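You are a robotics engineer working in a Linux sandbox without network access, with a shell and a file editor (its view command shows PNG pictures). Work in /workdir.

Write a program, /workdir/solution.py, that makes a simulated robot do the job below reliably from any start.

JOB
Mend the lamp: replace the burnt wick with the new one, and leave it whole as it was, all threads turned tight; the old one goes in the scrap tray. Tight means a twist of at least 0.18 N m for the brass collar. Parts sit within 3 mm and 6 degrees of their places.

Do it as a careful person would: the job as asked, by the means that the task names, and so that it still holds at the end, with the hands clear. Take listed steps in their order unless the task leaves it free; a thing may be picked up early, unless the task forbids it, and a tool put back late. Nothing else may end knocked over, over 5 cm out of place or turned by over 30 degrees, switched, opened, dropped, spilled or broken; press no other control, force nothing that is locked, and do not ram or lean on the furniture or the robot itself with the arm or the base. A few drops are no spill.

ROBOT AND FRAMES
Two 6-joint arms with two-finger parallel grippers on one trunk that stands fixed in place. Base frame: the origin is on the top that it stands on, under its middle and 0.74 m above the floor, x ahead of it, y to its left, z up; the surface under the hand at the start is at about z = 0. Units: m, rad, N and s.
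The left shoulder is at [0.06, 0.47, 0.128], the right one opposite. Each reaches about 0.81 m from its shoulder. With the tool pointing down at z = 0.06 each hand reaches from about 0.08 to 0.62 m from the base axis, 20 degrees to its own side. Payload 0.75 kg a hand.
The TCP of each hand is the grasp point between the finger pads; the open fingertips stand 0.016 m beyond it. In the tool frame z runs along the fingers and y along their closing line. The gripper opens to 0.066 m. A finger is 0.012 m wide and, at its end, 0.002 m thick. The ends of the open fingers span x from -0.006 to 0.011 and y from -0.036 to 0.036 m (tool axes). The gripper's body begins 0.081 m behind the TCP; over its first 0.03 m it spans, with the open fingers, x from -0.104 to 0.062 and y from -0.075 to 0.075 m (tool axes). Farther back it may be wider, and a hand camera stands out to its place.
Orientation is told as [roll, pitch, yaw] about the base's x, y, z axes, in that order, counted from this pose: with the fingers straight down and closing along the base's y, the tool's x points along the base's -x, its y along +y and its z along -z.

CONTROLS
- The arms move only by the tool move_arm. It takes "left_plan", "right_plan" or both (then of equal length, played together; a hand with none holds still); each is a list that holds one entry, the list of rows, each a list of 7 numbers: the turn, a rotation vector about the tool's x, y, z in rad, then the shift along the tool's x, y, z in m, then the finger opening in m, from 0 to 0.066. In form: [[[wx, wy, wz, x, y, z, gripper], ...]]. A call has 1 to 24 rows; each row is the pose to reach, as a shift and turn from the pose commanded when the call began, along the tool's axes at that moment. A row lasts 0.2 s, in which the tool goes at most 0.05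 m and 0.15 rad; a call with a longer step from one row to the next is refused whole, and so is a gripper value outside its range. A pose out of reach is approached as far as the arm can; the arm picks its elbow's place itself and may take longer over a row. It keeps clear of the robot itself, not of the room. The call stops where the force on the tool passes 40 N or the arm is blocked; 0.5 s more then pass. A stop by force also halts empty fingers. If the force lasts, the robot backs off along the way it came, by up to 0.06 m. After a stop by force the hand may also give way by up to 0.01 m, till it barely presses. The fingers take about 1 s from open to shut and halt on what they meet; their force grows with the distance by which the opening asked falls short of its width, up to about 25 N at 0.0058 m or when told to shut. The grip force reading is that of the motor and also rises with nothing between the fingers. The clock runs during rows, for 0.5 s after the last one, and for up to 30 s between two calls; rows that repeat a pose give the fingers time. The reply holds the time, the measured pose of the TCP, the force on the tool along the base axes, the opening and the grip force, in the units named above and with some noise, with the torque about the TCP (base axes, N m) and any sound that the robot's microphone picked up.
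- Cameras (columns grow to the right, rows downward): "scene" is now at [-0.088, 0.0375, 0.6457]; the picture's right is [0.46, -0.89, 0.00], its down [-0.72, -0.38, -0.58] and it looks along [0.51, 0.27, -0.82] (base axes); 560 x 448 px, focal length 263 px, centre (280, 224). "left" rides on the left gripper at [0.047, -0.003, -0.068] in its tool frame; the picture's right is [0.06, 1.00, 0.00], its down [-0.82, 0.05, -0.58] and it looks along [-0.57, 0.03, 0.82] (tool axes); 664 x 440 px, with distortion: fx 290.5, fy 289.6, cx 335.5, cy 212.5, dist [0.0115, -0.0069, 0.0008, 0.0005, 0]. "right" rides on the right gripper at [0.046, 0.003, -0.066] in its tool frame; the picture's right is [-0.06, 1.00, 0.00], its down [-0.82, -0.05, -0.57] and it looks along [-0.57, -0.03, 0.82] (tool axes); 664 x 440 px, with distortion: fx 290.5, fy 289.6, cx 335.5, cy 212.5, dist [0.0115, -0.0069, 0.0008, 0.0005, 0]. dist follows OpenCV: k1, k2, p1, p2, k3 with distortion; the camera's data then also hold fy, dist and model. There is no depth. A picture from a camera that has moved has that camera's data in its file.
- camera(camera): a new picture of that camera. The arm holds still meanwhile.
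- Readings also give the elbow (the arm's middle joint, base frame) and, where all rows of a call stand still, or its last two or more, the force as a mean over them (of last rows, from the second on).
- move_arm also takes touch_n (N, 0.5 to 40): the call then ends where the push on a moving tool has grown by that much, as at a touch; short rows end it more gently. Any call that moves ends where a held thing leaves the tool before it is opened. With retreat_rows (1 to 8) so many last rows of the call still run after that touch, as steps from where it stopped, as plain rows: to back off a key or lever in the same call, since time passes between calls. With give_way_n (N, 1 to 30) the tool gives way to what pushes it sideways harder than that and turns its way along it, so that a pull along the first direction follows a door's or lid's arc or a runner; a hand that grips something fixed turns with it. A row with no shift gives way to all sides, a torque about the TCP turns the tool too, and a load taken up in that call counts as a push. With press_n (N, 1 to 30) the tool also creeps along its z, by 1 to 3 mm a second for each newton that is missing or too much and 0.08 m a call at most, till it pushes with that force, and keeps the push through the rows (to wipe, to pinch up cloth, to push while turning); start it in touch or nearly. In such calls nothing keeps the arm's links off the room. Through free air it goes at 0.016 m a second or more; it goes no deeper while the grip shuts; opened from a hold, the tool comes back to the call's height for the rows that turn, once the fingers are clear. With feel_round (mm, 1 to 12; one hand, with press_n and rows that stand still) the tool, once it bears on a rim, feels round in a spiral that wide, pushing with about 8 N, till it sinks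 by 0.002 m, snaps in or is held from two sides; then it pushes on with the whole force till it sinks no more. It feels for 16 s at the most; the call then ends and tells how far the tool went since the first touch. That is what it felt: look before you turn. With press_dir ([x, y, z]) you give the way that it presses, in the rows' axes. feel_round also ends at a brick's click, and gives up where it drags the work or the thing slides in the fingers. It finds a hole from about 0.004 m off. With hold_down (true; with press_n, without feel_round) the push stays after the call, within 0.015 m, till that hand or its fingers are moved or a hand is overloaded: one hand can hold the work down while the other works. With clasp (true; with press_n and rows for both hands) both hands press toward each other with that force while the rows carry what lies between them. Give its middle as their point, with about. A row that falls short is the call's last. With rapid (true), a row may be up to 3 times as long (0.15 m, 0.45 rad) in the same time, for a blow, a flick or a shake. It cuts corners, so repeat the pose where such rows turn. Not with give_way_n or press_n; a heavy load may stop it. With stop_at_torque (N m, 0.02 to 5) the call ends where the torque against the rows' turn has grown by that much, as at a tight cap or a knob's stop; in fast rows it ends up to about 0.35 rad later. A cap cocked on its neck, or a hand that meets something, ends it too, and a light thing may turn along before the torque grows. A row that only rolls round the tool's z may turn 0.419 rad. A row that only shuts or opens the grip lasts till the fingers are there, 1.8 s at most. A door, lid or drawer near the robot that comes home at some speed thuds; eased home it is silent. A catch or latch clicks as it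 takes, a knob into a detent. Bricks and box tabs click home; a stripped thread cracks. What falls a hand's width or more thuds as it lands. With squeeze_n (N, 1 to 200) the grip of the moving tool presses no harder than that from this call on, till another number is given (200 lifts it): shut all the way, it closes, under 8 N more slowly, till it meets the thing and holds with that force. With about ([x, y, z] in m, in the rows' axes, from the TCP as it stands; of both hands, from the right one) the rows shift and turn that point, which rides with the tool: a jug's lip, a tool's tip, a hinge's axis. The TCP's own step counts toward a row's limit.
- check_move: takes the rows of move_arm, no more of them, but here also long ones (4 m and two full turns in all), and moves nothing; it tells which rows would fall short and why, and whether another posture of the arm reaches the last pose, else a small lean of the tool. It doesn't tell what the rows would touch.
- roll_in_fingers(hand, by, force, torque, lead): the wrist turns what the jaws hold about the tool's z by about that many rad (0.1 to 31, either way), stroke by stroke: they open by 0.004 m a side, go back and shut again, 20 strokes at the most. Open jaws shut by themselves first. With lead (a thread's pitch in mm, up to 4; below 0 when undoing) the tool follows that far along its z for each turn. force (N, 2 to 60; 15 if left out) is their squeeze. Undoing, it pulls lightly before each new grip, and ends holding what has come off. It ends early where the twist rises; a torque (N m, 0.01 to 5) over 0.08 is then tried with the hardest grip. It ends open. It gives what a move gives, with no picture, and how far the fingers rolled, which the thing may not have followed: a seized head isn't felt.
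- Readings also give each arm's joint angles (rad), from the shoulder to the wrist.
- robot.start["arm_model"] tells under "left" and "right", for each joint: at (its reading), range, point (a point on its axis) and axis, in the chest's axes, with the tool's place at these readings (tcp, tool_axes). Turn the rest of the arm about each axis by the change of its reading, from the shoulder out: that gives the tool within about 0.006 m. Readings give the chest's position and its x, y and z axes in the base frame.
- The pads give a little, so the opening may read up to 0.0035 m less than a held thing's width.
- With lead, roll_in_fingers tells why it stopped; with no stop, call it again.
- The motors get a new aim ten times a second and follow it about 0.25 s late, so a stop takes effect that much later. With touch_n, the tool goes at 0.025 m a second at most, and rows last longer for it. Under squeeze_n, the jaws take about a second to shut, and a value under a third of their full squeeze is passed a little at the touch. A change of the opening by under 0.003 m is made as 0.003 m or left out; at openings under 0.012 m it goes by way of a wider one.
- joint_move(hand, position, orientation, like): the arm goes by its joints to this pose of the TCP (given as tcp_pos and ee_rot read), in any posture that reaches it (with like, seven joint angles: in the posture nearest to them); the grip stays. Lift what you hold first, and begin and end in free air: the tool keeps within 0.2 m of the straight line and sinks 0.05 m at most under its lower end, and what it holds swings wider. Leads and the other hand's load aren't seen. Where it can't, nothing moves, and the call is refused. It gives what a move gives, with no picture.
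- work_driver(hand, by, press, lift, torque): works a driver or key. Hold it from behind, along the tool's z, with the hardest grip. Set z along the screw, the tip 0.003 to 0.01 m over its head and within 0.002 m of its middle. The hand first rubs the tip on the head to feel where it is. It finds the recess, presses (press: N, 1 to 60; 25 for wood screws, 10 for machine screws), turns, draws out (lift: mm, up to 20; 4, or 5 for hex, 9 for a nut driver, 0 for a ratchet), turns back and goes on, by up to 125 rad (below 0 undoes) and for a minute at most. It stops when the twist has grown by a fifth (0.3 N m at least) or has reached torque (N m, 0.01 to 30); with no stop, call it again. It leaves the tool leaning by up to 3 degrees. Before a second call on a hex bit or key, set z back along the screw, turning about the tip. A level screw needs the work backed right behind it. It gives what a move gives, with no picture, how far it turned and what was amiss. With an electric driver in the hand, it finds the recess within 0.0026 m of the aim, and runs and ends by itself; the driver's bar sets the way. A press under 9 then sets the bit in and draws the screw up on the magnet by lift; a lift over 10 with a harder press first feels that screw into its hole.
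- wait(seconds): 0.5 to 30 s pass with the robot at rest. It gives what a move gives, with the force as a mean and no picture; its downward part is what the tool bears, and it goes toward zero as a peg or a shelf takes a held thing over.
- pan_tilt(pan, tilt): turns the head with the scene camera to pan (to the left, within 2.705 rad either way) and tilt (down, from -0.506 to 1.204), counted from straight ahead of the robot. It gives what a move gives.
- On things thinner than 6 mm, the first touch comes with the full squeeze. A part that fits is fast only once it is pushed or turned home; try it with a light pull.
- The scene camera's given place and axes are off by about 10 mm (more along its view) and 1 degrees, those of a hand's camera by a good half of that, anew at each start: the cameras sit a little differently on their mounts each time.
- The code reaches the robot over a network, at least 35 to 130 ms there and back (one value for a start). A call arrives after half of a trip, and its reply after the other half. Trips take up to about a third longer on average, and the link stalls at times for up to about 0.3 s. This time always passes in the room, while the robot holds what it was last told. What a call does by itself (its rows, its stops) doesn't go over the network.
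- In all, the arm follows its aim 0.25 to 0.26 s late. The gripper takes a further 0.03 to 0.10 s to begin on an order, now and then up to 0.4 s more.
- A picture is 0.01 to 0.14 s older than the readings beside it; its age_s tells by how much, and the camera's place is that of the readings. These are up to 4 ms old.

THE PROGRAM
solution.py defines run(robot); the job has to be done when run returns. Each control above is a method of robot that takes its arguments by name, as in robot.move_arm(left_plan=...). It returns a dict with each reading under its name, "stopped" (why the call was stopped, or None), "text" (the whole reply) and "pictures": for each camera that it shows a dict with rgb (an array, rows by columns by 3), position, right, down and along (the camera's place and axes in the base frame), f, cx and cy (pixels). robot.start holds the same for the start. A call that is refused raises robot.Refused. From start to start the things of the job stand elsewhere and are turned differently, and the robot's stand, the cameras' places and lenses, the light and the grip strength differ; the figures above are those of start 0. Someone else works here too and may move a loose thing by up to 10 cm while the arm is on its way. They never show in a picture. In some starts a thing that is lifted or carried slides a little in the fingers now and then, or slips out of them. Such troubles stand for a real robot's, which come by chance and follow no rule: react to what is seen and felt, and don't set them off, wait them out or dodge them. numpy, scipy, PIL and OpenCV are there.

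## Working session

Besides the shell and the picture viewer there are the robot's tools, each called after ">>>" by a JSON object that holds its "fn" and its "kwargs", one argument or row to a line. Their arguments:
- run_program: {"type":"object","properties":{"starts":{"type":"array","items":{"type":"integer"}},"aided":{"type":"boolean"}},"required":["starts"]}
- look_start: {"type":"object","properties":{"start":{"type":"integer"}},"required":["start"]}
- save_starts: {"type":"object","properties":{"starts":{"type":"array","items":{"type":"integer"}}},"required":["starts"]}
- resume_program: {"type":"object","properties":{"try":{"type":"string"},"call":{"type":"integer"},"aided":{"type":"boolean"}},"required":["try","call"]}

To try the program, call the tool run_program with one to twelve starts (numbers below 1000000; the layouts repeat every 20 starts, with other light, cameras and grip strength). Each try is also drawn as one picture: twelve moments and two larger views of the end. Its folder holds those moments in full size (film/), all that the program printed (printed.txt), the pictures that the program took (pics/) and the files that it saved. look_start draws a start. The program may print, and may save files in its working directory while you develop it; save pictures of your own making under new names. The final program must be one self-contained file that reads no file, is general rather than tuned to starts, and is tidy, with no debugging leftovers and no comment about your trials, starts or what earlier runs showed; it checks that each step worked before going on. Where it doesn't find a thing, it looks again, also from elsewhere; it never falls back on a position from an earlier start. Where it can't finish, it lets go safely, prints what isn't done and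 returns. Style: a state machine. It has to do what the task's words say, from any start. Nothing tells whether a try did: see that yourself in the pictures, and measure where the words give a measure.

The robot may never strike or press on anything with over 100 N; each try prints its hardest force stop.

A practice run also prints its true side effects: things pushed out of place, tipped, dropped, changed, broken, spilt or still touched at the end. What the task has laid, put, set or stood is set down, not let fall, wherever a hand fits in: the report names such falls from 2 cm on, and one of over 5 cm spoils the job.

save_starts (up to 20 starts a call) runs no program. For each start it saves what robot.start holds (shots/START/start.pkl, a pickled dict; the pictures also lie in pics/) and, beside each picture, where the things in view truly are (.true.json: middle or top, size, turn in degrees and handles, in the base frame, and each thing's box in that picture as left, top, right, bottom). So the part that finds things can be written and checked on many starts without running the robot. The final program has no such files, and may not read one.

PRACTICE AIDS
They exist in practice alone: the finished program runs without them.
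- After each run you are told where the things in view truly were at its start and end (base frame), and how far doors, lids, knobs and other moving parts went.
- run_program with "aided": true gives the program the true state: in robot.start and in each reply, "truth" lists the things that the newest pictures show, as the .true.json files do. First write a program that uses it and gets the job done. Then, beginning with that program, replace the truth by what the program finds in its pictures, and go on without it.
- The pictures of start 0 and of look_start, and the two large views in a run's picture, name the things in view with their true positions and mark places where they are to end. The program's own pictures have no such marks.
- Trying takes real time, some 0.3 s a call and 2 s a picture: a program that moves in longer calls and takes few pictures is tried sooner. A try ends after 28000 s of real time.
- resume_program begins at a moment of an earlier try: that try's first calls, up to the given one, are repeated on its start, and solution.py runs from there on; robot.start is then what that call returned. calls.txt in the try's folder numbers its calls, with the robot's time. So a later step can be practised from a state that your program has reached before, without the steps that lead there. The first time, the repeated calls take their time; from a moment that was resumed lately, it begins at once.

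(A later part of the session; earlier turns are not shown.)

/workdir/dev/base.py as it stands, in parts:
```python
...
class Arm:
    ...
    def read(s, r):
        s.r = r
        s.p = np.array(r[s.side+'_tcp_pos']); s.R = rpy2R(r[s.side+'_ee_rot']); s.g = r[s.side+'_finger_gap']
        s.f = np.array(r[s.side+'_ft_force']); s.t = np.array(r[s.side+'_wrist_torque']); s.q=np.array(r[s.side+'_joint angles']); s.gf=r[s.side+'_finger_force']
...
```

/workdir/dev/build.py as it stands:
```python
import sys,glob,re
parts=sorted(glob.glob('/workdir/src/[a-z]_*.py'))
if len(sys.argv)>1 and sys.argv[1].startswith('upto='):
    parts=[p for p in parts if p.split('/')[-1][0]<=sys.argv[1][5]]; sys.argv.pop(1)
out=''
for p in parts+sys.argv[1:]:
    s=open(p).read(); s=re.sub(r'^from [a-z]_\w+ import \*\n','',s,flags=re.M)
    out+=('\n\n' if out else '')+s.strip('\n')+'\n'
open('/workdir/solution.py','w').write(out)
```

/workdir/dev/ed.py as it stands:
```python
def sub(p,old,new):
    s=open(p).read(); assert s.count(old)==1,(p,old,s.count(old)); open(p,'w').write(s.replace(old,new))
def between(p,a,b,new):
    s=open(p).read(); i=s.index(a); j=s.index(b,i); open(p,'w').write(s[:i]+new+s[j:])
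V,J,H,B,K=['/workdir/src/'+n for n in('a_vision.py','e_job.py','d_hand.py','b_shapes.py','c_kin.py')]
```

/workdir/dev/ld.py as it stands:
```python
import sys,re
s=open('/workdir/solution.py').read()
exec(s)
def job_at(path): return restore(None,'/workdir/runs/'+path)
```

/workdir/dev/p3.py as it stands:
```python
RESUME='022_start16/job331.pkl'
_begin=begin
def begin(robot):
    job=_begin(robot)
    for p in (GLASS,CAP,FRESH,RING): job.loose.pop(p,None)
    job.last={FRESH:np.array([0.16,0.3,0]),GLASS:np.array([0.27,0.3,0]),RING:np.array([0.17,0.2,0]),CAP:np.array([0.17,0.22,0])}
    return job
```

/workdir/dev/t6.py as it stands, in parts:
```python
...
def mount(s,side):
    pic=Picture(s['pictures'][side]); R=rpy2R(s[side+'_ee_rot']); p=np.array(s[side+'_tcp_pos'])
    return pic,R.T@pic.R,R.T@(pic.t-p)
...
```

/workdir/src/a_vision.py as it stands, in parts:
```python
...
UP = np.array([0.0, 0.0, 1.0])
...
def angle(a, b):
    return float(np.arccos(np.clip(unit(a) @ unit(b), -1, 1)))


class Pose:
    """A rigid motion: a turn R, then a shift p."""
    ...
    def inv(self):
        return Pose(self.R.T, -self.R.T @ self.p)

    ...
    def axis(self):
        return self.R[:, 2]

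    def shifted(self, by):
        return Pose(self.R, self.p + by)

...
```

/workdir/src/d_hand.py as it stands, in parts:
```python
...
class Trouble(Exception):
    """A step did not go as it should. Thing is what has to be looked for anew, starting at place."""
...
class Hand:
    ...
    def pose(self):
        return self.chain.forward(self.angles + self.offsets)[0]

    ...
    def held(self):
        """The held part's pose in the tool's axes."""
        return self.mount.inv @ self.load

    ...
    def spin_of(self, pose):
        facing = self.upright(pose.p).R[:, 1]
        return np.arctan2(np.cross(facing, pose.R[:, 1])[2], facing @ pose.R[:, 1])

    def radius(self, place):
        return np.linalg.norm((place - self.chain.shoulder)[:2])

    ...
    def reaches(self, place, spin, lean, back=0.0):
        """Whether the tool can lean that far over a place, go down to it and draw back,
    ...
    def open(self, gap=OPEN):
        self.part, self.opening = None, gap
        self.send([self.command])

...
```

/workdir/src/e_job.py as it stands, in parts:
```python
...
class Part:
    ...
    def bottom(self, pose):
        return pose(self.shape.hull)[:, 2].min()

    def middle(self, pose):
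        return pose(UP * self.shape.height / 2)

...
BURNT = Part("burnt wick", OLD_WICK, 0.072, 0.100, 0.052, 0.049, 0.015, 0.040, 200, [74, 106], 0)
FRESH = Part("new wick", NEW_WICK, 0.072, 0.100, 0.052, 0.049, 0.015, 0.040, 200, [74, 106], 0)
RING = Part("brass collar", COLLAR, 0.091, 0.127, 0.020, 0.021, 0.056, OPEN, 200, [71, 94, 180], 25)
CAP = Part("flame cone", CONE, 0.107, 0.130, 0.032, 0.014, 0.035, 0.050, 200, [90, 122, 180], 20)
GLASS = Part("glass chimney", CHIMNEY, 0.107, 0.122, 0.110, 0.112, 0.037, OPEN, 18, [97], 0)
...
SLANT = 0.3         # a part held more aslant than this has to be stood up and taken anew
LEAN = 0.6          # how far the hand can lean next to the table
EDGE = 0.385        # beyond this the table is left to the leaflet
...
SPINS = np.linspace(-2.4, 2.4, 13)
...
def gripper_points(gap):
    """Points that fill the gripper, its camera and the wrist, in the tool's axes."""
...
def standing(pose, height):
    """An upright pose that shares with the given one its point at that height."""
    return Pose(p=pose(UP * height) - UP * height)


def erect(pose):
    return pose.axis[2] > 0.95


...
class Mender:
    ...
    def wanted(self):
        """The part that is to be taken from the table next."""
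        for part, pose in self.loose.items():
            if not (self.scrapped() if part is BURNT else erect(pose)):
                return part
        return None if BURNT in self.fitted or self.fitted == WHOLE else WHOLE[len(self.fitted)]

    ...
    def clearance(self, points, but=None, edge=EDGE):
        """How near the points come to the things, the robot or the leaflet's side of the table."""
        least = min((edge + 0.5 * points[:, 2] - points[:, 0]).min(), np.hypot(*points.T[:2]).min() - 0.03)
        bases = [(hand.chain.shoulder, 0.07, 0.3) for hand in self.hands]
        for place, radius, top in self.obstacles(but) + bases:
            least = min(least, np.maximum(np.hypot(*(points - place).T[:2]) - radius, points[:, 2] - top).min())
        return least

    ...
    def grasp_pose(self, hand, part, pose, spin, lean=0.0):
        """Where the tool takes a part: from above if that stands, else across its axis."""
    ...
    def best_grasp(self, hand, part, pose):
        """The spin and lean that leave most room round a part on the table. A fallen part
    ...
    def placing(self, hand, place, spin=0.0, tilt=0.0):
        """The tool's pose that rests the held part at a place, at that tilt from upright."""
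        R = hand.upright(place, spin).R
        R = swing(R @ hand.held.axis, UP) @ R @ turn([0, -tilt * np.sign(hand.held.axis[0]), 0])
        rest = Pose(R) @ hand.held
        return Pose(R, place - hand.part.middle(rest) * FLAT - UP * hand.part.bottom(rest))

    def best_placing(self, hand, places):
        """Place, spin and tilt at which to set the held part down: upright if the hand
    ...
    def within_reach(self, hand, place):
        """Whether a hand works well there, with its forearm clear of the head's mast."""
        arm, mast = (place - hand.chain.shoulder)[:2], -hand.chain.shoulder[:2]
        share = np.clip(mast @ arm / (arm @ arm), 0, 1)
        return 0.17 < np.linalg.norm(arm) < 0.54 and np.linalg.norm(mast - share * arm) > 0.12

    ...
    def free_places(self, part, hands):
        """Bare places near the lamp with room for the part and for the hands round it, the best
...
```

```bash
cd /workdir && python3 dev/build.py dev/dbg.py && ls runs/025_start16/job*.pkl | tr '\n' ' ' && grep -n "STATE\|TROUBLE" runs/025_start16/log.txt | head -60; ls dev
```

```text
runs/025_start16/job1004.pkl runs/025_start16/job1016.pkl runs/025_start16/job1031.pkl runs/025_start16/job1043.pkl runs/025_start16/job1060.pkl runs/025_start16/job1078.pkl runs/025_start16/job1096.pkl runs/025_start16/job1106.pkl runs/025_start16/job1123.pkl runs/025_start16/job1136.pkl runs/025_start16/job1152.pkl runs/025_start16/job1162.pkl runs/025_start16/job1177.pkl runs/025_start16/job1188.pkl runs/025_start16/job1202.pkl runs/025_start16/job1214.pkl runs/025_start16/job1229.pkl runs/025_start16/job1240.pkl runs/025_start16/job1254.pkl runs/025_start16/job1264.pkl runs/025_start16/job1276.pkl runs/025_start16/job1286.pkl runs/025_start16/job1303.pkl runs/025_start16/job1313.pkl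 runs/025_start16/job1329.pkl runs/025_start16/job1339.pkl runs/025_start16/job1353.pkl runs/025_start16/job1369.pkl runs/025_start16/job1382.pkl runs/025_start16/job1390.pkl runs/025_start16/job1410.pkl runs/025_start16/job1411.pkl runs/025_start16/job1417.pkl runs/025_start16/job1431.pkl runs/025_start16/job1463.pkl runs/025_start16/job1472.pkl runs/025_start16/job1495.pkl runs/025_start16/job1551.pkl runs/025_start16/job1561.pkl runs/025_start16/job1587.pkl runs/025_start16/job1601.pkl runs/025_start16/job1620.pkl runs/025_start16/job331.pkl runs/025_start16/job337.pkl runs/025_start16/job343.pkl runs/025_start16/job371.pkl runs/025_start16/job377.pkl runs/025_start16/job389.pkl runs/025_start16/job408.pkl runs/025_start16/job418.pkl runs/025_start16/job437.pkl runs/025_start16/job450.pkl runs/025_start16/job474.pkl runs/025_start16/job483.pkl runs/025_start16/job503.pkl runs/025_start16/job515.pkl runs/025_start16/job534.pkl runs/025_start16/job547.pkl runs/025_start16/job568.pkl runs/025_start16/job579.pkl runs/025_start16/job600.pkl runs/025_start16/job609.pkl runs/025_start16/job624.pkl runs/025_start16/job637.pkl runs/025_start16/job652.pkl runs/025_start16/job661.pkl runs/025_start16/job675.pkl runs/025_start16/job690.pkl runs/025_start16/job704.pkl runs/025_start16/job715.pkl runs/025_start16/job728.pkl runs/025_start16/job734.pkl runs/025_start16/job735.pkl runs/025_start16/job740.pkl runs/025_start16/job752.pkl runs/025_start16/job765.pkl runs/025_start16/job776.pkl runs/025_start16/job789.pkl runs/025_start16/job798.pkl runs/025_start16/job814.pkl runs/025_start16/job825.pkl runs/025_start16/job846.pkl runs/025_start16/job861.pkl runs/025_start16/job875.pkl runs/025_start16/job884.pkl runs/025_start16/job901.pkl runs/025_start16/job911.pkl runs/025_start16/job933.pkl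 runs/025_start16/job944.pkl runs/025_start16/job956.pkl runs/025_start16/job967.pkl runs/025_start16/job982.pkl runs/025_start16/job990.pkl 1:STATE seek call 331
14:STATE seek call 337
27:STATE seek call 343
62:STATE seek call 371
72:STATE pick_up call 377
85:STATE park call 389
107:STATE pick_up call 408
118:STATE park call 418
143:STATE pick_up call 437
157:STATE park call 450
191:STATE pick_up call 474
201:STATE park call 483
225:STATE pick_up call 503
238:STATE park call 515
266:STATE pick_up call 534
280:STATE park call 547
306:STATE pick_up call 568
318:STATE park call 579
345:STATE pick_up call 600
355:STATE park call 609
375:STATE pick_up call 624
389:STATE park call 637
410:STATE pick_up call 652
420:STATE park call 661
439:STATE pick_up call 675
455:STATE park call 690
474:STATE pick_up call 704
486:STATE park call 715
504:STATE pick_up call 728
511:TROUBLE 734 the glass chimney does not lie where it did
512:STATE retreat call 734
514:STATE seek call 735
524:STATE pick_up call 740
537:STATE park call 752
555:STATE pick_up call 765
567:STATE park call 776
585:STATE pick_up call 789
595:STATE park call 798
616:STATE pick_up call 814
628:STATE park call 825
654:STATE pick_up call 846
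670:STATE park call 861
689:STATE pick_up call 875
699:STATE park call 884
726:STATE pick_up call 901
737:STATE park call 911
772:STATE pick_up call 933
784:STATE park call 944
801:STATE pick_up call 956
813:STATE park call 967
834:STATE pick_up call 982
843:STATE park call 990
863:STATE pick_up call 1004
876:STATE park call 1016
896:STATE pick_up call 1031
909:STATE park call 1043
932:STATE pick_up call 1060
951:STATE park call 1078
979:STATE pick_up call 1096
990:STATE park call 1106
base.py
build.py
bundle.py
common.py
dbg.py
dbg0.py
drop.py
e1.py
e2.py
e3.py
e4.py
e5.py
e6.py
e7.py
e8.py
ed.py
eh.py
eng.py
ld.py
log.sh
mont.py
names.py
p1.py
p2.py
p3.py
pp.sh
setshapes.py
shapes.py
sum.sh
t1.py
t10.py
t11.py
t12.py
t13.py
t14.py
t15.py
t16.py
t17.py
t18.py
t2.py
t20.py
t21.py
t22.py
t23.py
t24.py
t25.py
t26.py
t27.py
t28.py
t29.py
t3.py
t30.py
t31.py
t32.py
t33.py
t34.py
t35.py
t36.py
t37.py
t38.py
t39.py
t4.py
t5.py
t6.py
t7.py
t8.py
t9.py
vt.py
```

```bash
cd /workdir/dev && cat > t40.py <<'EOF'
exec(open('ld.py').read())
import builtins,sys
P_=builtins.print
np.set_printoptions(precision=2)
for f in sys.argv[1:]:
    job=job_at(f)
    part=job.wanted(); pose=job.loose[part]; hand=job.left
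    P_(f,part.name,pose.p*1000,pose.axis,'others',[(p.name,(q.p*1000).round(),q.axis.round(2)) for p,q in job.loose.items() if p is not part])
    points=gripper_points(part.opening); edge=max(EDGE, pose(part.shape.hull)[:, 0].max())
    rows=[]
    for spin,lean in product((-2.8,-1.5,0,1.5,2.8),np.linspace(-0.4,LEAN,6)):
        tool=job.grasp_pose(hand,part,pose,spin,lean)
        room=job.clearance(tool(points),part,edge)
        x,_,z=pose.axis@tool.R
        rows.append((round(hand.spin_of(tool),2),round(lean,2),round(room*1000),round(x,2),round(np.degrees(np.arctan2(abs(x),-z))),round((tool(points)[:,2].min()-part.bottom(pose))*1000,1),hand.reaches(pose(UP*part.flank),hand.spin_of(tool),lean,0.06)))
    for r in sorted(set(rows)): P_('   ',r)
    P_('  ->',job.best_grasp(hand,part,pose))
EOF
python3 t40.py 025_start16/job377.pkl 025_start16/job408.pkl 025_start16/job437.pkl
```

```text
025_start16/job377.pkl new wick [145.29 288.93  20.71] [-0.92 -0.28 -0.26] others [('burnt wick', array([262.00, 451.00,   5.00]), array([0.00, 0.00, 1.00])), ('brass collar', array([210.00, 188.00,  -1.00]), array([0.00, 0.00, 1.00])), ('flame cone', array([-65.00, 198.00,  14.00]), array([ 0.29,  0.96, -0.02])), ('glass chimney', array([281.00, 305.00,  38.00]), array([ 0.85, -0.50, -0.13]))]
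    (np.float64(-1.49), np.float64(-0.4), 37, np.float64(-0.79), 128, np.float64(3.0), True)
    (np.float64(-1.48), np.float64(-0.2), 48, np.float64(-0.89), 117, np.float64(3.0), True)
    (np.float64(-1.47), np.float64(0.0), 53, np.float64(-0.97), 105, np.float64(3.0), True)
    (np.float64(-1.46), np.float64(0.2), 43, np.float64(-1.0), 94, np.float64(3.0), True)
    (np.float64(-1.45), np.float64(0.4), 18, np.float64(-0.99), 82, np.float64(3.0), True)
    (np.float64(-1.44), np.float64(0.6), 5, np.float64(-0.94), 71, np.float64(3.0), True)
    (np.float64(1.62), np.float64(0.6), -3, np.float64(0.65), 139, np.float64(3.0), True)
    (np.float64(1.63), np.float64(0.4), 15, np.float64(0.79), 128, np.float64(3.0), True)
    (np.float64(1.64), np.float64(0.2), 32, np.float64(0.89), 117, np.float64(3.0), True)
    (np.float64(1.65), np.float64(0.0), 47, np.float64(0.97), 105, np.float64(3.0), True)
    (np.float64(1.66), np.float64(-0.2), 53, np.float64(1.0), 94, np.float64(3.0), True)
    (np.float64(1.67), np.float64(-0.4), 46, np.float64(0.99), 82, np.float64(3.0), True)
  -> (np.float64(-1.4519144508948323), np.float64(0.4))
025_start16/job408.pkl flame cone [-65.15 198.04  13.95] [ 0.29  0.96 -0.02] others [('burnt wick', array([262.00, 451.00,   5.00]), array([0.00, 0.00, 1.00])), ('brass collar', array([210.00, 188.00,  -1.00]), array([0.00, 0.00, 1.00])), ('glass chimney', array([281.00, 305.00,  38.00]), array([ 0.85, -0.50, -0.13])), ('new wick', array([113.00, 220.00,   9.00]), array([ 0.22, -0.94,  0.26]))]
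    (np.float64(-3.0), np.float64(-0.4), 39, np.float64(-0.91), 114, np.float64(7.5), False)
    (np.float64(-3.0), np.float64(-0.2), 50, np.float64(-0.98), 103, np.float64(7.9), False)
    (np.float64(-3.0), np.float64(0.0), 65, np.float64(-1.0), 91, np.float64(8.7), False)
    (np.float64(-3.0), np.float64(0.2), 74, np.float64(-0.98), 80, np.float64(7.9), False)
    (np.float64(-3.0), np.float64(0.4), 69, np.float64(-0.93), 68, np.float64(7.4), False)
    (np.float64(-3.0), np.float64(0.6), 36, np.float64(-0.84), 57, np.float64(7.4), False)
    (np.float64(0.14), np.float64(-0.4), 73, np.float64(0.93), 68, np.float64(7.5), False)
    (np.float64(0.14), np.float64(-0.2), 67, np.float64(0.98), 80, np.float64(7.9), True)
    (np.float64(0.14), np.float64(0.0), 51, np.float64(1.0), 91, np.float64(8.7), True)
    (np.float64(0.14), np.float64(0.2), 28, np.float64(0.98), 103, np.float64(7.9), True)
    (np.float64(0.14), np.float64(0.4), 10, np.float64(0.91), 114, np.float64(7.4), True)
    (np.float64(0.14), np.float64(0.6), 0, np.float64(0.81), 125, np.float64(7.4), True)
  -> (np.float64(0.1414039307810587), np.float64(-0.2))
025_start16/job437.pkl glass chimney [281.05 304.94  37.85] [ 0.85 -0.50 -0.13] others [('burnt wick', array([262.00, 451.00,   5.00]), array([0.00, 0.00, 1.00])), ('brass collar', array([210.00, 188.00,  -1.00]), array([0.00, 0.00, 1.00])), ('new wick', array([113.00, 220.00,   9.00]), array([ 0.22, -0.94,  0.26])), ('flame cone', array([139.00,  49.00,  17.00]), array([-0.18,  0.98,  0.02]))]
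    (np.float64(-3.06), np.float64(-0.4), -54, np.float64(0.96), 75, np.float64(11.2), False)
    (np.float64(-3.06), np.float64(-0.2), -34, np.float64(1.0), 86, np.float64(11.7), False)
    (np.float64(-3.06), np.float64(0.0), -12, np.float64(0.99), 98, np.float64(12.5), False)
    (np.float64(-3.06), np.float64(0.2), 6, np.float64(0.95), 109, np.float64(11.6), False)
    (np.float64(-3.06), np.float64(0.4), 6, np.float64(0.86), 121, np.float64(11.2), False)
    (np.float64(-3.06), np.float64(0.6), 7, np.float64(0.74), 132, np.float64(11.2), False)
    (np.float64(0.08), np.float64(-0.4), 5, np.float64(-0.86), 121, np.float64(11.2), True)
    (np.float64(0.08), np.float64(-0.2), -19, np.float64(-0.95), 109, np.float64(11.7), True)
    (np.float64(0.08), np.float64(0.0), -45, np.float64(-0.99), 98, np.float64(12.5), True)
    (np.float64(0.08), np.float64(0.2), -70, np.float64(-1.0), 86, np.float64(11.6), True)
    (np.float64(0.08), np.float64(0.4), -91, np.float64(-0.96), 75, np.float64(11.2), True)
    (np.float64(0.08), np.float64(0.6), -111, np.float64(-0.89), 63, np.float64(11.2), True)
  -> (np.float64(0.07812368051585544), np.float64(-0.4))
```

```bash
cd /workdir/dev && cat > t41.py <<'EOF'
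exec(open('ld.py').read())
import builtins,sys,time
P_=builtins.print
np.set_printoptions(precision=0)
rng=np.random.default_rng(int(sys.argv[1]))
for trial in range(int(sys.argv[2])):
    job=job_at('025_start16/job377.pkl')
    part=[GLASS,CAP,FRESH,RING][trial%4]
    job.loose={BURNT:job.loose[BURNT]}
    job.fitted=[]
    # others parked
    for p in (GLASS,CAP,RING):
        if p is not part and rng.random()<0.7:
            job.loose[p]=Pose(p=job.free_places(p,[job.left])[0])
    while True:
        rests=[r for r in part.rests() if r.axis[2]<0.9]
        rest=rests[rng.integers(len(rests))].shifted(np.array([rng.uniform(0.05,0.38),rng.uniform(-0.1,0.5),0]))
        if job.clearance(rest(part.shape.hull))>0.002: break
    job.loose[part]=rest
    out=f'{part.name[:12]:12s} at {part.middle(rest)[:2]*1000} yaw {np.degrees(np.arctan2(rest.axis[1],rest.axis[0])):4.0f} tilt {np.degrees(angle(rest.axis,UP)):3.0f}:'
    t=time.time()
    for cycle in range(5):
        pose=job.loose[part]
        if erect(pose): break
        nearer=job.left.radius(pose.p)<job.right.radius(pose.p)
        hand=job.left if nearer or job.within_reach(job.left,pose.p) else job.right
        try:
            spin,lean=job.best_grasp(hand,part,pose)
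            tool=job.grasp_pose(hand,part,pose,spin,lean)
            room=job.clearance(tool(gripper_points(part.opening)),part,max(EDGE, pose(part.shape.hull)[:, 0].max()))
            if hand.mount is None: hand.mount=job.left.mount
            hand.load=hand.mount@(tool.inv@pose); hand.part=part; del job.loose[part]
            place,sp,tilt=job.best_placing(hand,job.free_places(part,[hand] if hand is job.left else job.hands))
            tl=job.placing(hand,place,sp,tilt); new=tl@hand.held
            out+=f' | {hand.side[0]} s{spin:.1f} l{lean:.1f} r{room*1000:.0f} sl{np.degrees(hand.slant):.0f} -> {place[:2]*1000} s{sp:.1f} t{np.degrees(tilt):.0f} r{job.clearance(tl(gripper_points(part.opening)))*1000:.0f}'
            job.loose[part]=standing(new,part.hold) if tilt<=part.slack+0.1 else new
            hand.part=None
        except Trouble as e:
            out+=' TROUBLE '+str(e); break
    P_(out,f'[{time.time()-t:.0f}s]',flush=True)
EOF
(timeout 550 python3 t41.py 1 24 > /tmp/a.txt 2>&1 & timeout 550 python3 t41.py 2 24 > /tmp/b.txt 2>&1; wait); cat /tmp/a.txt /tmp/b.txt
```

```text
glass chimne at [231. -83.] yaw   92 tilt  97: | r s-2.7 l-0.4 r25 sl74 -> [150. -60.] s-1.6 t0 r51 [0s]
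flame cone   at [159. 373.] yaw  -76 tilt  90: | l s-0.5 l0.6 r9 sl56 -> [  0. 180.] s0.4 t10 r25 [1s]
new wick     at [220. -30.] yaw -173 tilt  74: | l s-1.7 l0.4 r10 sl51 -> [ 30. 180.] s0.8 t0 r51 [1s]
brass collar at [353. -76.] yaw -106 tilt  71: | r s-2.8 l0.6 r11 sl37 -> [150. -60.] s-0.4 t0 r29 [0s]
glass chimne at [ 71. 285.] yaw -148 tilt  97: | l s-0.9 l0.6 r47 sl63 -> [330. 270.] s0.4 t0 r27 [0s]
flame cone   at [320. 310.] yaw   38 tilt  90: | l s-1.9 l-0.2 r-0 sl79 -> [  0. 180.] s0.0 t90 r34 | l s-0.0 l-0.2 r34 sl79 -> [  0. 180.] s0.0 t90 r34 | l s-0.0 l-0.2 r34 sl79 -> [  0. 180.] s0.0 t90 r34 | l s-0.0 l-0.2 r34 sl79 -> [  0. 180.] s0.0 t90 r34 | l s-0.0 l-0.2 r34 sl79 -> [  0. 180.] s0.0 t90 r34 [10s]
new wick     at [113. -51.] yaw  101 tilt  74: | r s0.3 l0.4 r-3 sl51 -> [150. -60.] s0.4 t0 r77 [0s]
brass collar at [206.  64.] yaw -106 tilt  94: | l s-0.6 l0.6 r39 sl60 -> [120. 150.] s-0.4 t12 r40 [1s]
glass chimne at [121. 284.] yaw   -9 tilt  97: | l s-2.2 l-0.2 r19 sl86 -> [330. 600.] s1.6 t0 r39 [1s]
flame cone   at [100. 189.] yaw -171 tilt  90: | l s-1.5 l0.6 r35 sl56 -> [120. 180.] s-0.4 t10 r25 [1s]
new wick     at [131. 361.] yaw   43 tilt  74: | l s1.6 l0.6 r-17 sl40 -> [270. 270.] s-0.4 t0 r26 [1s]
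brass collar at [174.  90.] yaw  -21 tilt  71: | l s0.9 l0.0 r16 sl71 -> [120. 180.] s-0.4 t25 r27 [1s]
glass chimne at [181. -97.] yaw   55 tilt  97: | r s-0.3 l0.4 r26 sl74 -> [150. -60.] s-0.4 t0 r42 [0s]
flame cone   at [130.  54.] yaw   38 tilt 122: | l s-1.1 l-0.4 r29 sl99 -> [  0. 210.] s0.0 t90 r37 | l s0.0 l-0.2 r42 sl79 -> [  0. 180.] s0.0 t90 r34 | l s0.0 l-0.2 r34 sl79 -> [  0. 180.] s0.0 t90 r34 | l s0.0 l-0.2 r34 sl79 -> [  0. 180.] s0.0 t90 r34 | l s0.0 l-0.2 r34 sl79 -> [  0. 180.] s0.0 t90 r34 [9s]
new wick     at [ 92. 126.] yaw  115 tilt  74: | l s-2.8 l0.4 r19 sl51 -> [ 30. 180.] s0.8 t0 r51 [1s]
brass collar at [200. 252.] yaw  148 tilt  94: | l s-2.7 l0.6 r9 sl60 -> [  0. 180.] s0.4 t12 r24 [1s]
glass chimne at [86. 22.] yaw  129 tilt  97: | l s-2.4 l0.6 r-24 sl63 -> [150. 150.] s-0.4 t0 r35 [1s]
flame cone   at [211.  28.] yaw   38 tilt 122: | l s1.9 l-0.2 r24 sl133 -> [ 60. 270.] s2.0 t90 r46 | l s2.0 l0.6 r29 sl56 -> [  0. 180.] s0.4 t10 r25 [2s]
new wick     at [147. 361.] yaw   43 tilt  74: | l s1.5 l0.6 r-10 sl40 -> [ 30. 180.] s-0.4 t0 r32 [1s]
brass collar at [183.  77.] yaw   64 tilt  71: | l s2.4 l0.0 r16 sl71 -> [  0. 180.] s0.4 t25 r27 [1s]
glass chimne at [292.  13.] yaw  -18 tilt  97: | l s-2.4 l0.0 r9 sl97 -> [  0. 150.] s0.0 t97 r39 | l s-0.0 l-0.2 r38 sl86 -> [330. 600.] s1.6 t0 r39 [2s]
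flame cone   at [256. 316.] yaw -114 tilt 122: | l s-1.3 l0.6 r-26 sl88 -> [150.  60.] s0.0 t90 r31 | l s-0.0 l0.6 r31 sl56 -> [  0. 180.] s0.4 t10 r25 [2s]
new wick     at [216. -90.] yaw  101 tilt 106: | r s0.6 l0.4 r24 sl83 -> [150. -60.] s-1.2 t74 r37 | r s-1.2 l0.6 r43 sl40 -> [150. -60.] s-0.4 t0 r41 [0s]
brass collar at [137. 409.] yaw    0 tilt  71: | l s0.6 l0.6 r-10 sl37 -> [120. 180.] s-0.4 t0 r43 [1s]
glass chimne at [141. 294.] yaw  -46 tilt  97: | l s0.3 l0.0 r10 sl97 -> [330. 600.] s-1.2 t0 r54 [1s]
flame cone   at [193. 302.] yaw   38 tilt  90: | l s-1.5 l0.4 r22 sl113 -> [  0. 240.] s0.8 t90 r26 | l s-2.3 l0.6 r27 sl56 -> [  0. 180.] s0.4 t10 r25 [2s]
new wick     at [179.  12.] yaw -101 tilt 106: | l s-0.4 l0.4 r41 sl83 -> [150.  90.] s0.0 t74 r25 | l s-0.0 l0.6 r31 sl40 -> [ 30. 180.] s-0.4 t0 r32 [2s]
brass collar at [344. 365.] yaw  127 tilt  94: | l s2.5 l0.4 r-1 sl71 -> [  0. 180.] s0.4 t25 r27 [1s]
glass chimne at [279. -36.] yaw   74 tilt  97: | r s0.2 l0.0 r9 sl97 -> [150. -60.] s0.8 t0 r76 [0s]
flame cone   at [220. 256.] yaw  -95 tilt 122: | l s-0.7 l0.2 r-19 sl111 -> [150.  60.] s0.0 t90 r24 | l s-0.0 l0.6 r31 sl56 -> [  0. 180.] s0.4 t10 r25 [2s]
new wick     at [121. -40.] yaw -173 tilt 106: | l s1.6 l0.2 r22 sl117 -> [  0. 240.] s-0.8 t74 r74 | l s2.3 l0.6 r25 sl40 -> [270. 270.] s-0.4 t0 r26 [2s]
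brass collar at [115.   3.] yaw -148 tilt  94: | l s2.0 l0.2 r13 sl105 -> [150.  60.] s0.0 t71 r35 | l s0.0 l-0.4 r32 sl48 -> [150.  90.] s0.0 t12 r31 [2s]
glass chimne at [211. 272.] yaw  -65 tilt  97: | l s-0.2 l0.0 r9 sl97 -> [330. 600.] s-1.2 t0 r54 [0s]
flame cone   at [240. 270.] yaw -133 tilt 122: | l s-1.5 l0.6 r-4 sl88 -> [150.  60.] s0.0 t90 r31 | l s-0.0 l0.6 r31 sl56 -> [120. 180.] s-0.4 t10 r25 [2s]
new wick     at [277. 233.] yaw  173 tilt 106: | l s-2.4 l0.6 r-4 sl72 -> [ 30. 180.] s0.8 t0 r42 [1s]
brass collar at [309. -92.] yaw  -21 tilt  71: | r s1.8 l-0.2 r15 sl60 -> [150. -60.] s-1.2 t12 r44 [0s]
glass chimne at [155. -71.] yaw   18 tilt  97: | r s-0.9 l0.6 r25 sl63 -> [150. -60.] s-0.4 t0 r48 [0s]
flame cone   at [119. 238.] yaw -152 tilt  90: | l s-1.3 l0.6 r0 sl56 -> [  0. 180.] s0.4 t10 r25 [1s]
new wick     at [201. 301.] yaw   29 tilt  74: | l s1.3 l0.6 r8 sl40 -> [270. 270.] s-0.4 t0 r26 [1s]
brass collar at [253. -48.] yaw -148 tilt  94: | r s2.5 l0.6 r43 sl60 -> [150. -60.] s-0.4 t12 r28 [0s]
glass chimne at [286.  16.] yaw    9 tilt  97: | l s-2.0 l-0.2 r8 sl86 -> [330. 600.] s1.6 t0 r39 [1s]
flame cone   at [271.  23.] yaw   76 tilt  90: | l s2.5 l-0.2 r20 sl101 -> [150.  60.] s0.0 t90 r31 | l s0.0 l0.6 r31 sl56 -> [  0. 180.] s0.4 t10 r25 [2s]
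new wick     at [131. 284.] yaw   72 tilt  74: | l s-0.7 l0.0 r18 sl74 -> [ 30. 180.] s0.0 t74 r35 | l s-0.0 l-0.2 r30 sl63 -> [ 30. 180.] s0.0 t74 r30 | l s-0.0 l-0.2 r30 sl63 -> [ 30. 180.] s0.0 t74 r30 | l s-0.0 l-0.2 r30 sl63 -> [ 30. 180.] s0.0 t74 r30 | l s-0.0 l-0.2 r30 sl63 -> [ 30. 180.] s0.0 t74 r30 [8s]
brass collar at [205. 253.] yaw  106 tilt  94: | l s2.8 l0.4 r-3 sl71 -> [  0. 180.] s0.4 t25 r27 [1s]
glass chimne at [179. 241.] yaw  -46 tilt  97: | l s0.2 l0.0 r9 sl97 -> [330. 600.] s-1.2 t0 r54 [1s]
flame cone   at [136. 154.] yaw -152 tilt 122: | l s-1.3 l0.4 r9 sl99 -> [150.  60.] s0.0 t90 r31 | l s-0.0 l0.6 r31 sl56 -> [120. 180.] s-0.4 t10 r25 [2s]
new wick     at [115. -61.] yaw -144 tilt 106: | l s-1.0 l0.2 r11 sl95 -> [150.  60.] s0.0 t74 r31 | l s-0.0 l0.4 r40 sl51 -> [ 30. 180.] s0.8 t0 r51 [2s]
brass collar at [350.  62.] yaw  148 tilt  94: | l s-2.7 l0.0 r1 sl94 -> [150.  60.] s0.0 t71 r32 | l s-0.0 l0.4 r38 sl48 -> [120. 150.] s-0.4 t0 r40 [2s]
```

```bash
cd /workdir/dev && cat > /tmp/e.py <<'EOF'
from ed import *
between(J,"    def best_placing(self, hand, places):","    def within_reach",'''    def best_placing(self, hand, places):
        """Place, spin and tilt at which to set the held part down: upright if the hand
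        can lean that far, else lying where it can be taken better."""
        part, slant, points = hand.part, hand.slant, gripper_points(hand.part.opening)
        side = np.sign(hand.held.axis[0])
        tilts = [slant] if part is BURNT else [0, part.slack / 2, part.slack, *part.tilts[:2]]
        for tilt in dict.fromkeys([0] if slant < SLANT else tilts):
            choices = []
            for (rank, place), spin in product(enumerate(places[:1] if slant < SLANT else places), SPINS):
                tool = self.placing(hand, place, spin, tilt)
                visits = [(tool, (slant - tilt) * side, 0.0)]
                if tilt > 1 and part is not BURNT:
                    retake = self.grasp_pose(hand, part, tool @ hand.held, spin + np.pi * (side > 0), LEAN)
                    visits.append((retake, LEAN, 0.06))
                room = min(self.clearance(pose(points), part) for pose, _, _ in visits)
                if slant < SLANT or part is BURNT or room > 0.012 and tool(points)[:, 2].min() > 0.004:
                    cost = 0.004 * abs(spin) + 0.0001 * rank + 0.2 * max(hand.radius(place) - 0.42, 0)
                    choices.append((min(room, 0.025) - cost, rank, spin, visits))
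            for _, rank, spin, visits in sorted(choices, key=lambda choice: -choice[0]):
                if slant < SLANT or all(hand.reaches(pose.p, hand.spin_of(pose), *rest) for pose, *rest in visits):
                    return places[rank], spin, tilt
        raise Trouble(f"there is no way to set the {part.name} down")

''')
EOF
PYTHONPATH=. python3 /tmp/e.py && cd .. && python3 dev/build.py dev/dbg.py && cd dev && (timeout 550 python3 t41.py 1 24 > /tmp/a.txt 2>&1 & timeout 550 python3 t41.py 2 24 > /tmp/b.txt 2>&1; wait); cat /tmp/a.txt /tmp/b.txt | awk -F'|' 'NF>2 || /TROUBLE/'
```

```text
flame cone   at [320. 310.] yaw   38 tilt  90: | l s-1.9 l-0.2 r-0 sl79 -> [  0. 180.] s0.4 t90 r48 | l s-2.7 l0.4 r42 sl67 -> [  0. 180.] s0.8 t20 r66 [3s]
flame cone   at [130.  54.] yaw   38 tilt 122: | l s-1.1 l-0.4 r29 sl99 -> [ 30. 180.] s0.8 t90 r30 | l s-2.3 l0.6 r34 sl56 -> [  0. 180.] s0.4 t10 r25 [2s]
flame cone   at [211.  28.] yaw   38 tilt 122: | l s1.9 l-0.2 r24 sl133 -> [ 60. 270.] s2.0 t90 r46 | l s2.0 l0.6 r29 sl56 -> [  0. 180.] s0.4 t10 r25 [2s]
glass chimne at [292.  13.] yaw  -18 tilt  97: | l s-2.4 l0.0 r9 sl97 -> [  0. 150.] s0.4 t97 r49 | l s-2.7 l0.6 r40 sl63 -> [330. 270.] s-0.4 t0 r39 [1s]
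flame cone   at [256. 316.] yaw -114 tilt 122: | l s-1.3 l0.6 r-26 sl88 -> [150.  60.] s0.0 t90 r31 | l s-0.0 l0.6 r31 sl56 -> [  0. 180.] s0.4 t10 r25 [2s]
new wick     at [216. -90.] yaw  101 tilt 106: | r s0.6 l0.4 r24 sl83 -> [150. -60.] s-1.2 t74 r37 | r s-1.2 l0.6 r43 sl40 -> [150. -60.] s-0.4 t0 r41 [0s]
flame cone   at [193. 302.] yaw   38 tilt  90: | l s-1.5 l0.4 r22 sl113 -> [  0. 240.] s0.8 t90 r26 | l s-2.3 l0.6 r27 sl56 -> [  0. 180.] s0.4 t10 r25 [2s]
new wick     at [179.  12.] yaw -101 tilt 106: | l s-0.4 l0.4 r41 sl83 -> [150.  90.] s0.0 t74 r25 | l s-0.0 l0.6 r31 sl40 -> [ 30. 180.] s-0.4 t0 r32 [2s]
flame cone   at [220. 256.] yaw  -95 tilt 122: | l s-0.7 l0.2 r-19 sl111 -> [150.  60.] s0.0 t90 r24 | l s-0.0 l0.6 r31 sl56 -> [  0. 180.] s0.4 t10 r25 [2s]
new wick     at [121. -40.] yaw -173 tilt 106: | l s1.6 l0.2 r22 sl117 -> [  0. 240.] s-0.8 t74 r74 | l s2.3 l0.6 r25 sl40 -> [270. 270.] s-0.4 t0 r26 [2s]
brass collar at [115.   3.] yaw -148 tilt  94: | l s2.0 l0.2 r13 sl105 -> [120. 120.] s0.4 t71 r34 | l s-2.7 l0.6 r55 sl37 -> [120. 180.] s-0.4 t0 r43 [2s]
flame cone   at [240. 270.] yaw -133 tilt 122: | l s-1.5 l0.6 r-4 sl88 -> [150.  60.] s0.0 t90 r31 | l s-0.0 l0.6 r31 sl56 -> [120. 180.] s-0.4 t10 r25 [2s]
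flame cone   at [271.  23.] yaw   76 tilt  90: | l s2.5 l-0.2 r20 sl101 -> [150.  60.] s0.0 t90 r31 | l s0.0 l0.6 r31 sl56 -> [  0. 180.] s0.4 t10 r25 [2s]
new wick     at [131. 284.] yaw   72 tilt  74: | l s-0.7 l0.0 r18 sl74 -> [ 30. 180.] s0.4 t74 r37 | l s-2.7 l0.6 r30 sl40 -> [ 30. 180.] s-0.4 t0 r32 [2s]
flame cone   at [136. 154.] yaw -152 tilt 122: | l s-1.3 l0.4 r9 sl99 -> [150.  60.] s0.0 t90 r31 | l s-0.0 l0.6 r31 sl56 -> [120. 180.] s-0.4 t10 r25 [2s]
new wick     at [115. -61.] yaw -144 tilt 106: | l s-1.0 l0.2 r11 sl95 -> [150.  90.] s0.0 t74 r23 | l s-0.0 l0.6 r31 sl40 -> [ 30. 180.] s-0.4 t0 r32 [2s]
brass collar at [350.  62.] yaw  148 tilt  94: | l s-2.7 l0.0 r1 sl94 -> [120. 210.] s0.0 t71 r44 | l s-0.0 l0.6 r26 sl37 -> [120. 180.] s-0.4 t0 r43 [2s]
```

```bash
cd /workdir && python3 dev/build.py dev/dbg.py dev/p3.py
```

```text
(no output)
```

>>> {"fn": "resume_program", "kwargs": {
  "try": "022_start16",
  "call": 331,
  "aided": true
}}

```text
start 16: the program ran to its end; ended at 1113 s after 461 calls; force stops 0; side effects: none; picture: runs/026_start16/film.png
truly, at the start (base frame, m): new wick middle [0.189, -0.011, 0.034], turned 133.0 degrees; flame cone middle [0.295, 0.15, 0.124], turned -90.0 degrees; glass chimney middle [0.295, 0.15, 0.174], turned -90.0 degrees; brass collar middle [0.295, 0.15, 0.105], turned -90.0 degrees; lamp scrap top [0.255, 0.46, 0.004], turned -90.0 degrees; scrap tray middle [0.255, 0.46, 0.011], turned -90.0 degrees; leaflet middle [0.526, 0.19, 0.133], turned -98.0 degrees; oil lamp base middle [0.295, 0.15, 0.05], turned -90.0 degrees; wick holder middle [0.235, -0.15, 0.017], turned -90.0 degrees
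truly, at the end (base frame, m): flame cone middle [0.29, 0.157, 0.124], turned 39.0 degrees; glass chimney middle [0.29, 0.157, 0.174], turned 164.0 degrees; brass collar middle [0.291, 0.157, 0.105], turned 80.0 degrees; burnt wick middle [0.255, 0.459, 0.038], turned -39.0 degrees; lamp scrap top [0.255, 0.46, 0.004], turned -90.0 degrees; scrap tray middle [0.255, 0.46, 0.011], turned -90.0 degrees; oil lamp base middle [0.291, 0.157, 0.05], turned -89.0 degrees; leaflet middle [0.526, 0.19, 0.133], turned -98.0 degrees; wick holder middle [0.235, -0.15, 0.017], turned -90.0 degrees
The lamp is whole again with its new wick, and the burnt one is in the scrap tray.
```

```bash
cd /workdir && grep -n "STATE\|TROUBLE" runs/026_start16/log.txt | tr '\n' ';'; grep -n -o "^ *[0-9]* [lr] [a-z_.]*\|BASE([0-9, -]*) z[0-9-]* y[0-9-]* t[0-9]*" runs/026_start16/log.txt | grep -B1 BASE | head -40; cat dev/sum.sh dev/log.sh
```

```text
1:STATE seek call 331;13:STATE seek call 336;26:STATE seek call 342;47:STATE seek call 361;58:STATE pick_up call 367;69:STATE park call 377;91:STATE pick_up call 396;101:STATE park call 405;122:STATE pick_up call 423;138:STATE park call 438;172:STATE pick_up call 463;185:STATE park call 475;210:STATE pick_up call 493;225:STATE park call 507;248:STATE pick_up call 526;260:STATE park call 537;288:STATE pick_up call 556;301:STATE park call 568;324:STATE pick_up call 588;335:STATE fit call 598;377:STATE pick_up call 626;391:STATE fit call 638;433:STATE tighten call 666;488:STATE pick_up call 713;499:STATE fit call 723;541:STATE pick_up call 753;551:STATE fit call 762;590:STATE finish call 789;2:  332 l recognise.travel
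2:BASE(293, 157) z0 y-87 t0
--
384:  633 l reach_for.settle
384:BASE(294, 156) z0 y-87 t0
385:  634 l reach_for.settle
386:BASE(294, 155) z0 y-87 t0
388:  636 l shut.relax
388:BASE(294, 155) z0 y-88 t0
389:  637 l grasp.shut
389:BASE(294, 155) z0 y-87 t0
--
430:  664 l fit.lower
430:BASE(294, 154) z0 y-88 t0
--
441:  673 l tighten.roll
441:BASE(293, 156) z0 y-88 t0
--
447:  678 l wind_up.shut
447:BASE(292, 156) z0 y-88 t0
--
450:  681 l tighten.roll
450:BASE(291, 157) z0 y-89 t0
#!/bin/bash
# sum.sh runprefix : states, troubles, slides
for d in /workdir/runs/$1_*; do echo "== $(basename $d)"; python3 - $d <<'PY'
import sys,re
L=open(sys.argv[1]+'/log.txt').read().split('\n')
print(' '.join((l.split()[1]+l.split()[-1]) if l.startswith('STATE') else '['+l+']' for l in L if l.startswith(('STATE','TROUBLE','Trouble','Not'))))
prev={}
for l in L:
    m=re.match(r'\s+(\d+) ([lr]) (\S+) n=\d+ p=\[(.*?)\].*gap=([\d.]+)',l)
    if not m: continue
    n,side,who,p,gap=m.groups(); z=float(p.split()[2]); gap=float(gap)
    if 'shut' in who.split('.')[-1] or 'open' in who: prev={}
    for name,x,y,zz,t in re.findall(r'(\w+)\((-?\d+), (-?\d+)\) z(-?\d+) y-?\d+ t(\d+)',l):
        if name in('BASE','TRAY'): continue
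        w={'CHIM':36,'CONE':34,'COL':54,'NEW':14,'OLD':14}[name]
        if abs(gap-w)<2.5 and abs(int(x)-float(p.split()[0]))<30 and abs(int(y)-float(p.split()[1]))<30:
            h=z-int(zz); nom={'CHIM':110,'CONE':32,'COL':20,'NEW':52,'OLD':52}[name]
            if name in('CHIM','CONE') and abs(h-nom)>45: continue
            if abs(h-prev.get(name,nom))>7: print('   slide',n,who,name,round(prev.get(name,nom)),'->',round(h),'tilt',t)
            prev[name]=h
PY
done
#!/bin/bash
# log.sh run from to : compact lines between call numbers
python3 - "$@" <<'PY'
import sys,re
lo,hi=int(sys.argv[2]),int(sys.argv[3]); n=0; w=int(sys.argv[4]) if len(sys.argv)>4 else 170
for l in open(f'/workdir/runs/{sys.argv[1]}/log.txt'):
    m=re.match(r'\s+\[?(\d+)\]? ',l)
    if m: n=int(m.group(1))
    if lo<=n<=hi: print(re.sub(r'\{.*\}','',re.sub(r' +',' ',l.rstrip())).replace('[ ','[')[:w])
PY
```

View /workdir/runs/026_start16/film.png

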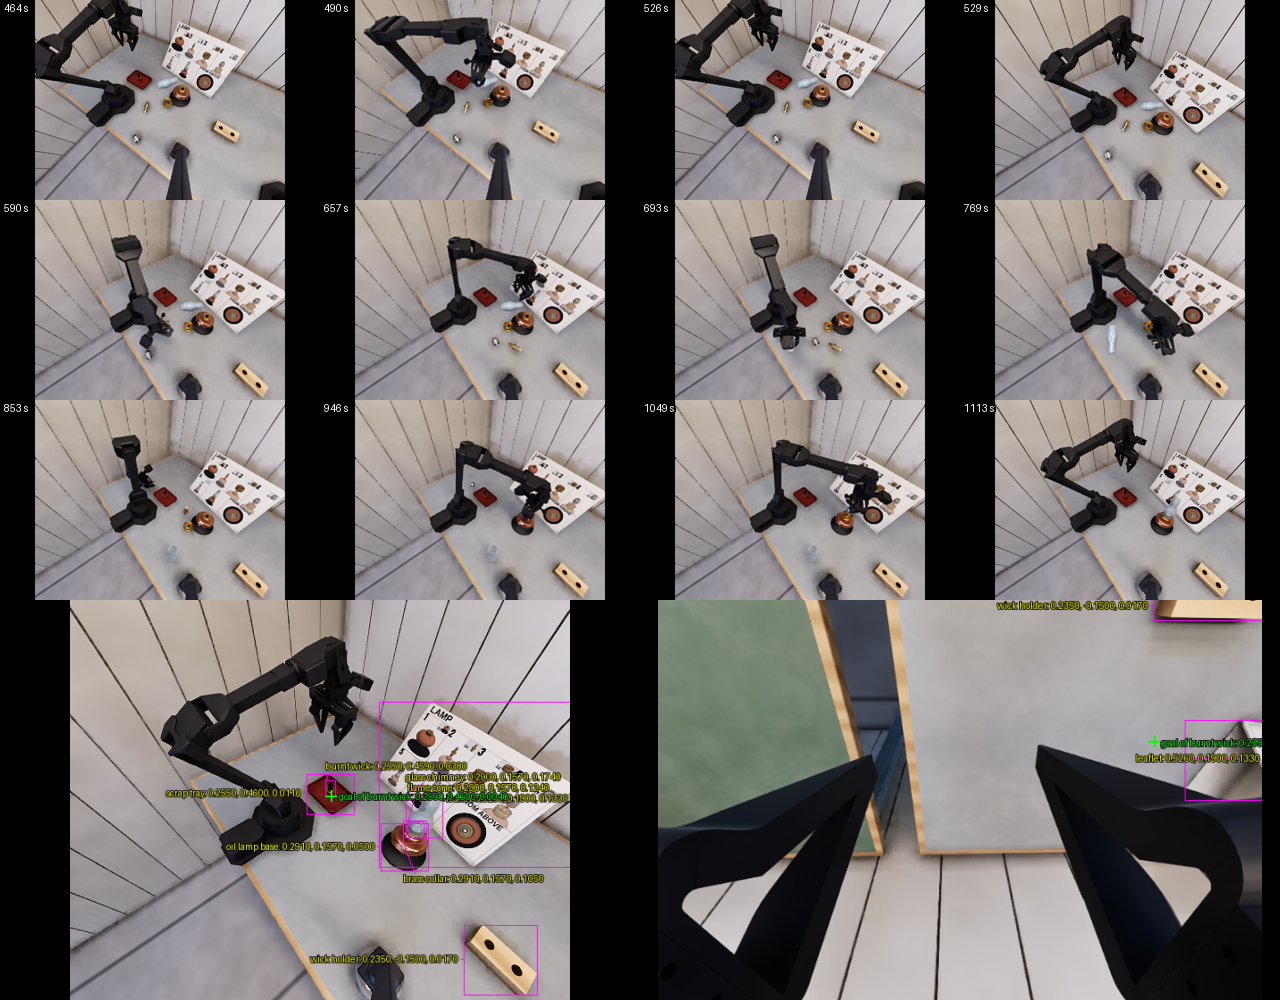

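```bash
cd /workdir && python3 dev/build.py dev/dbg.py
```

```text
(no output)
```

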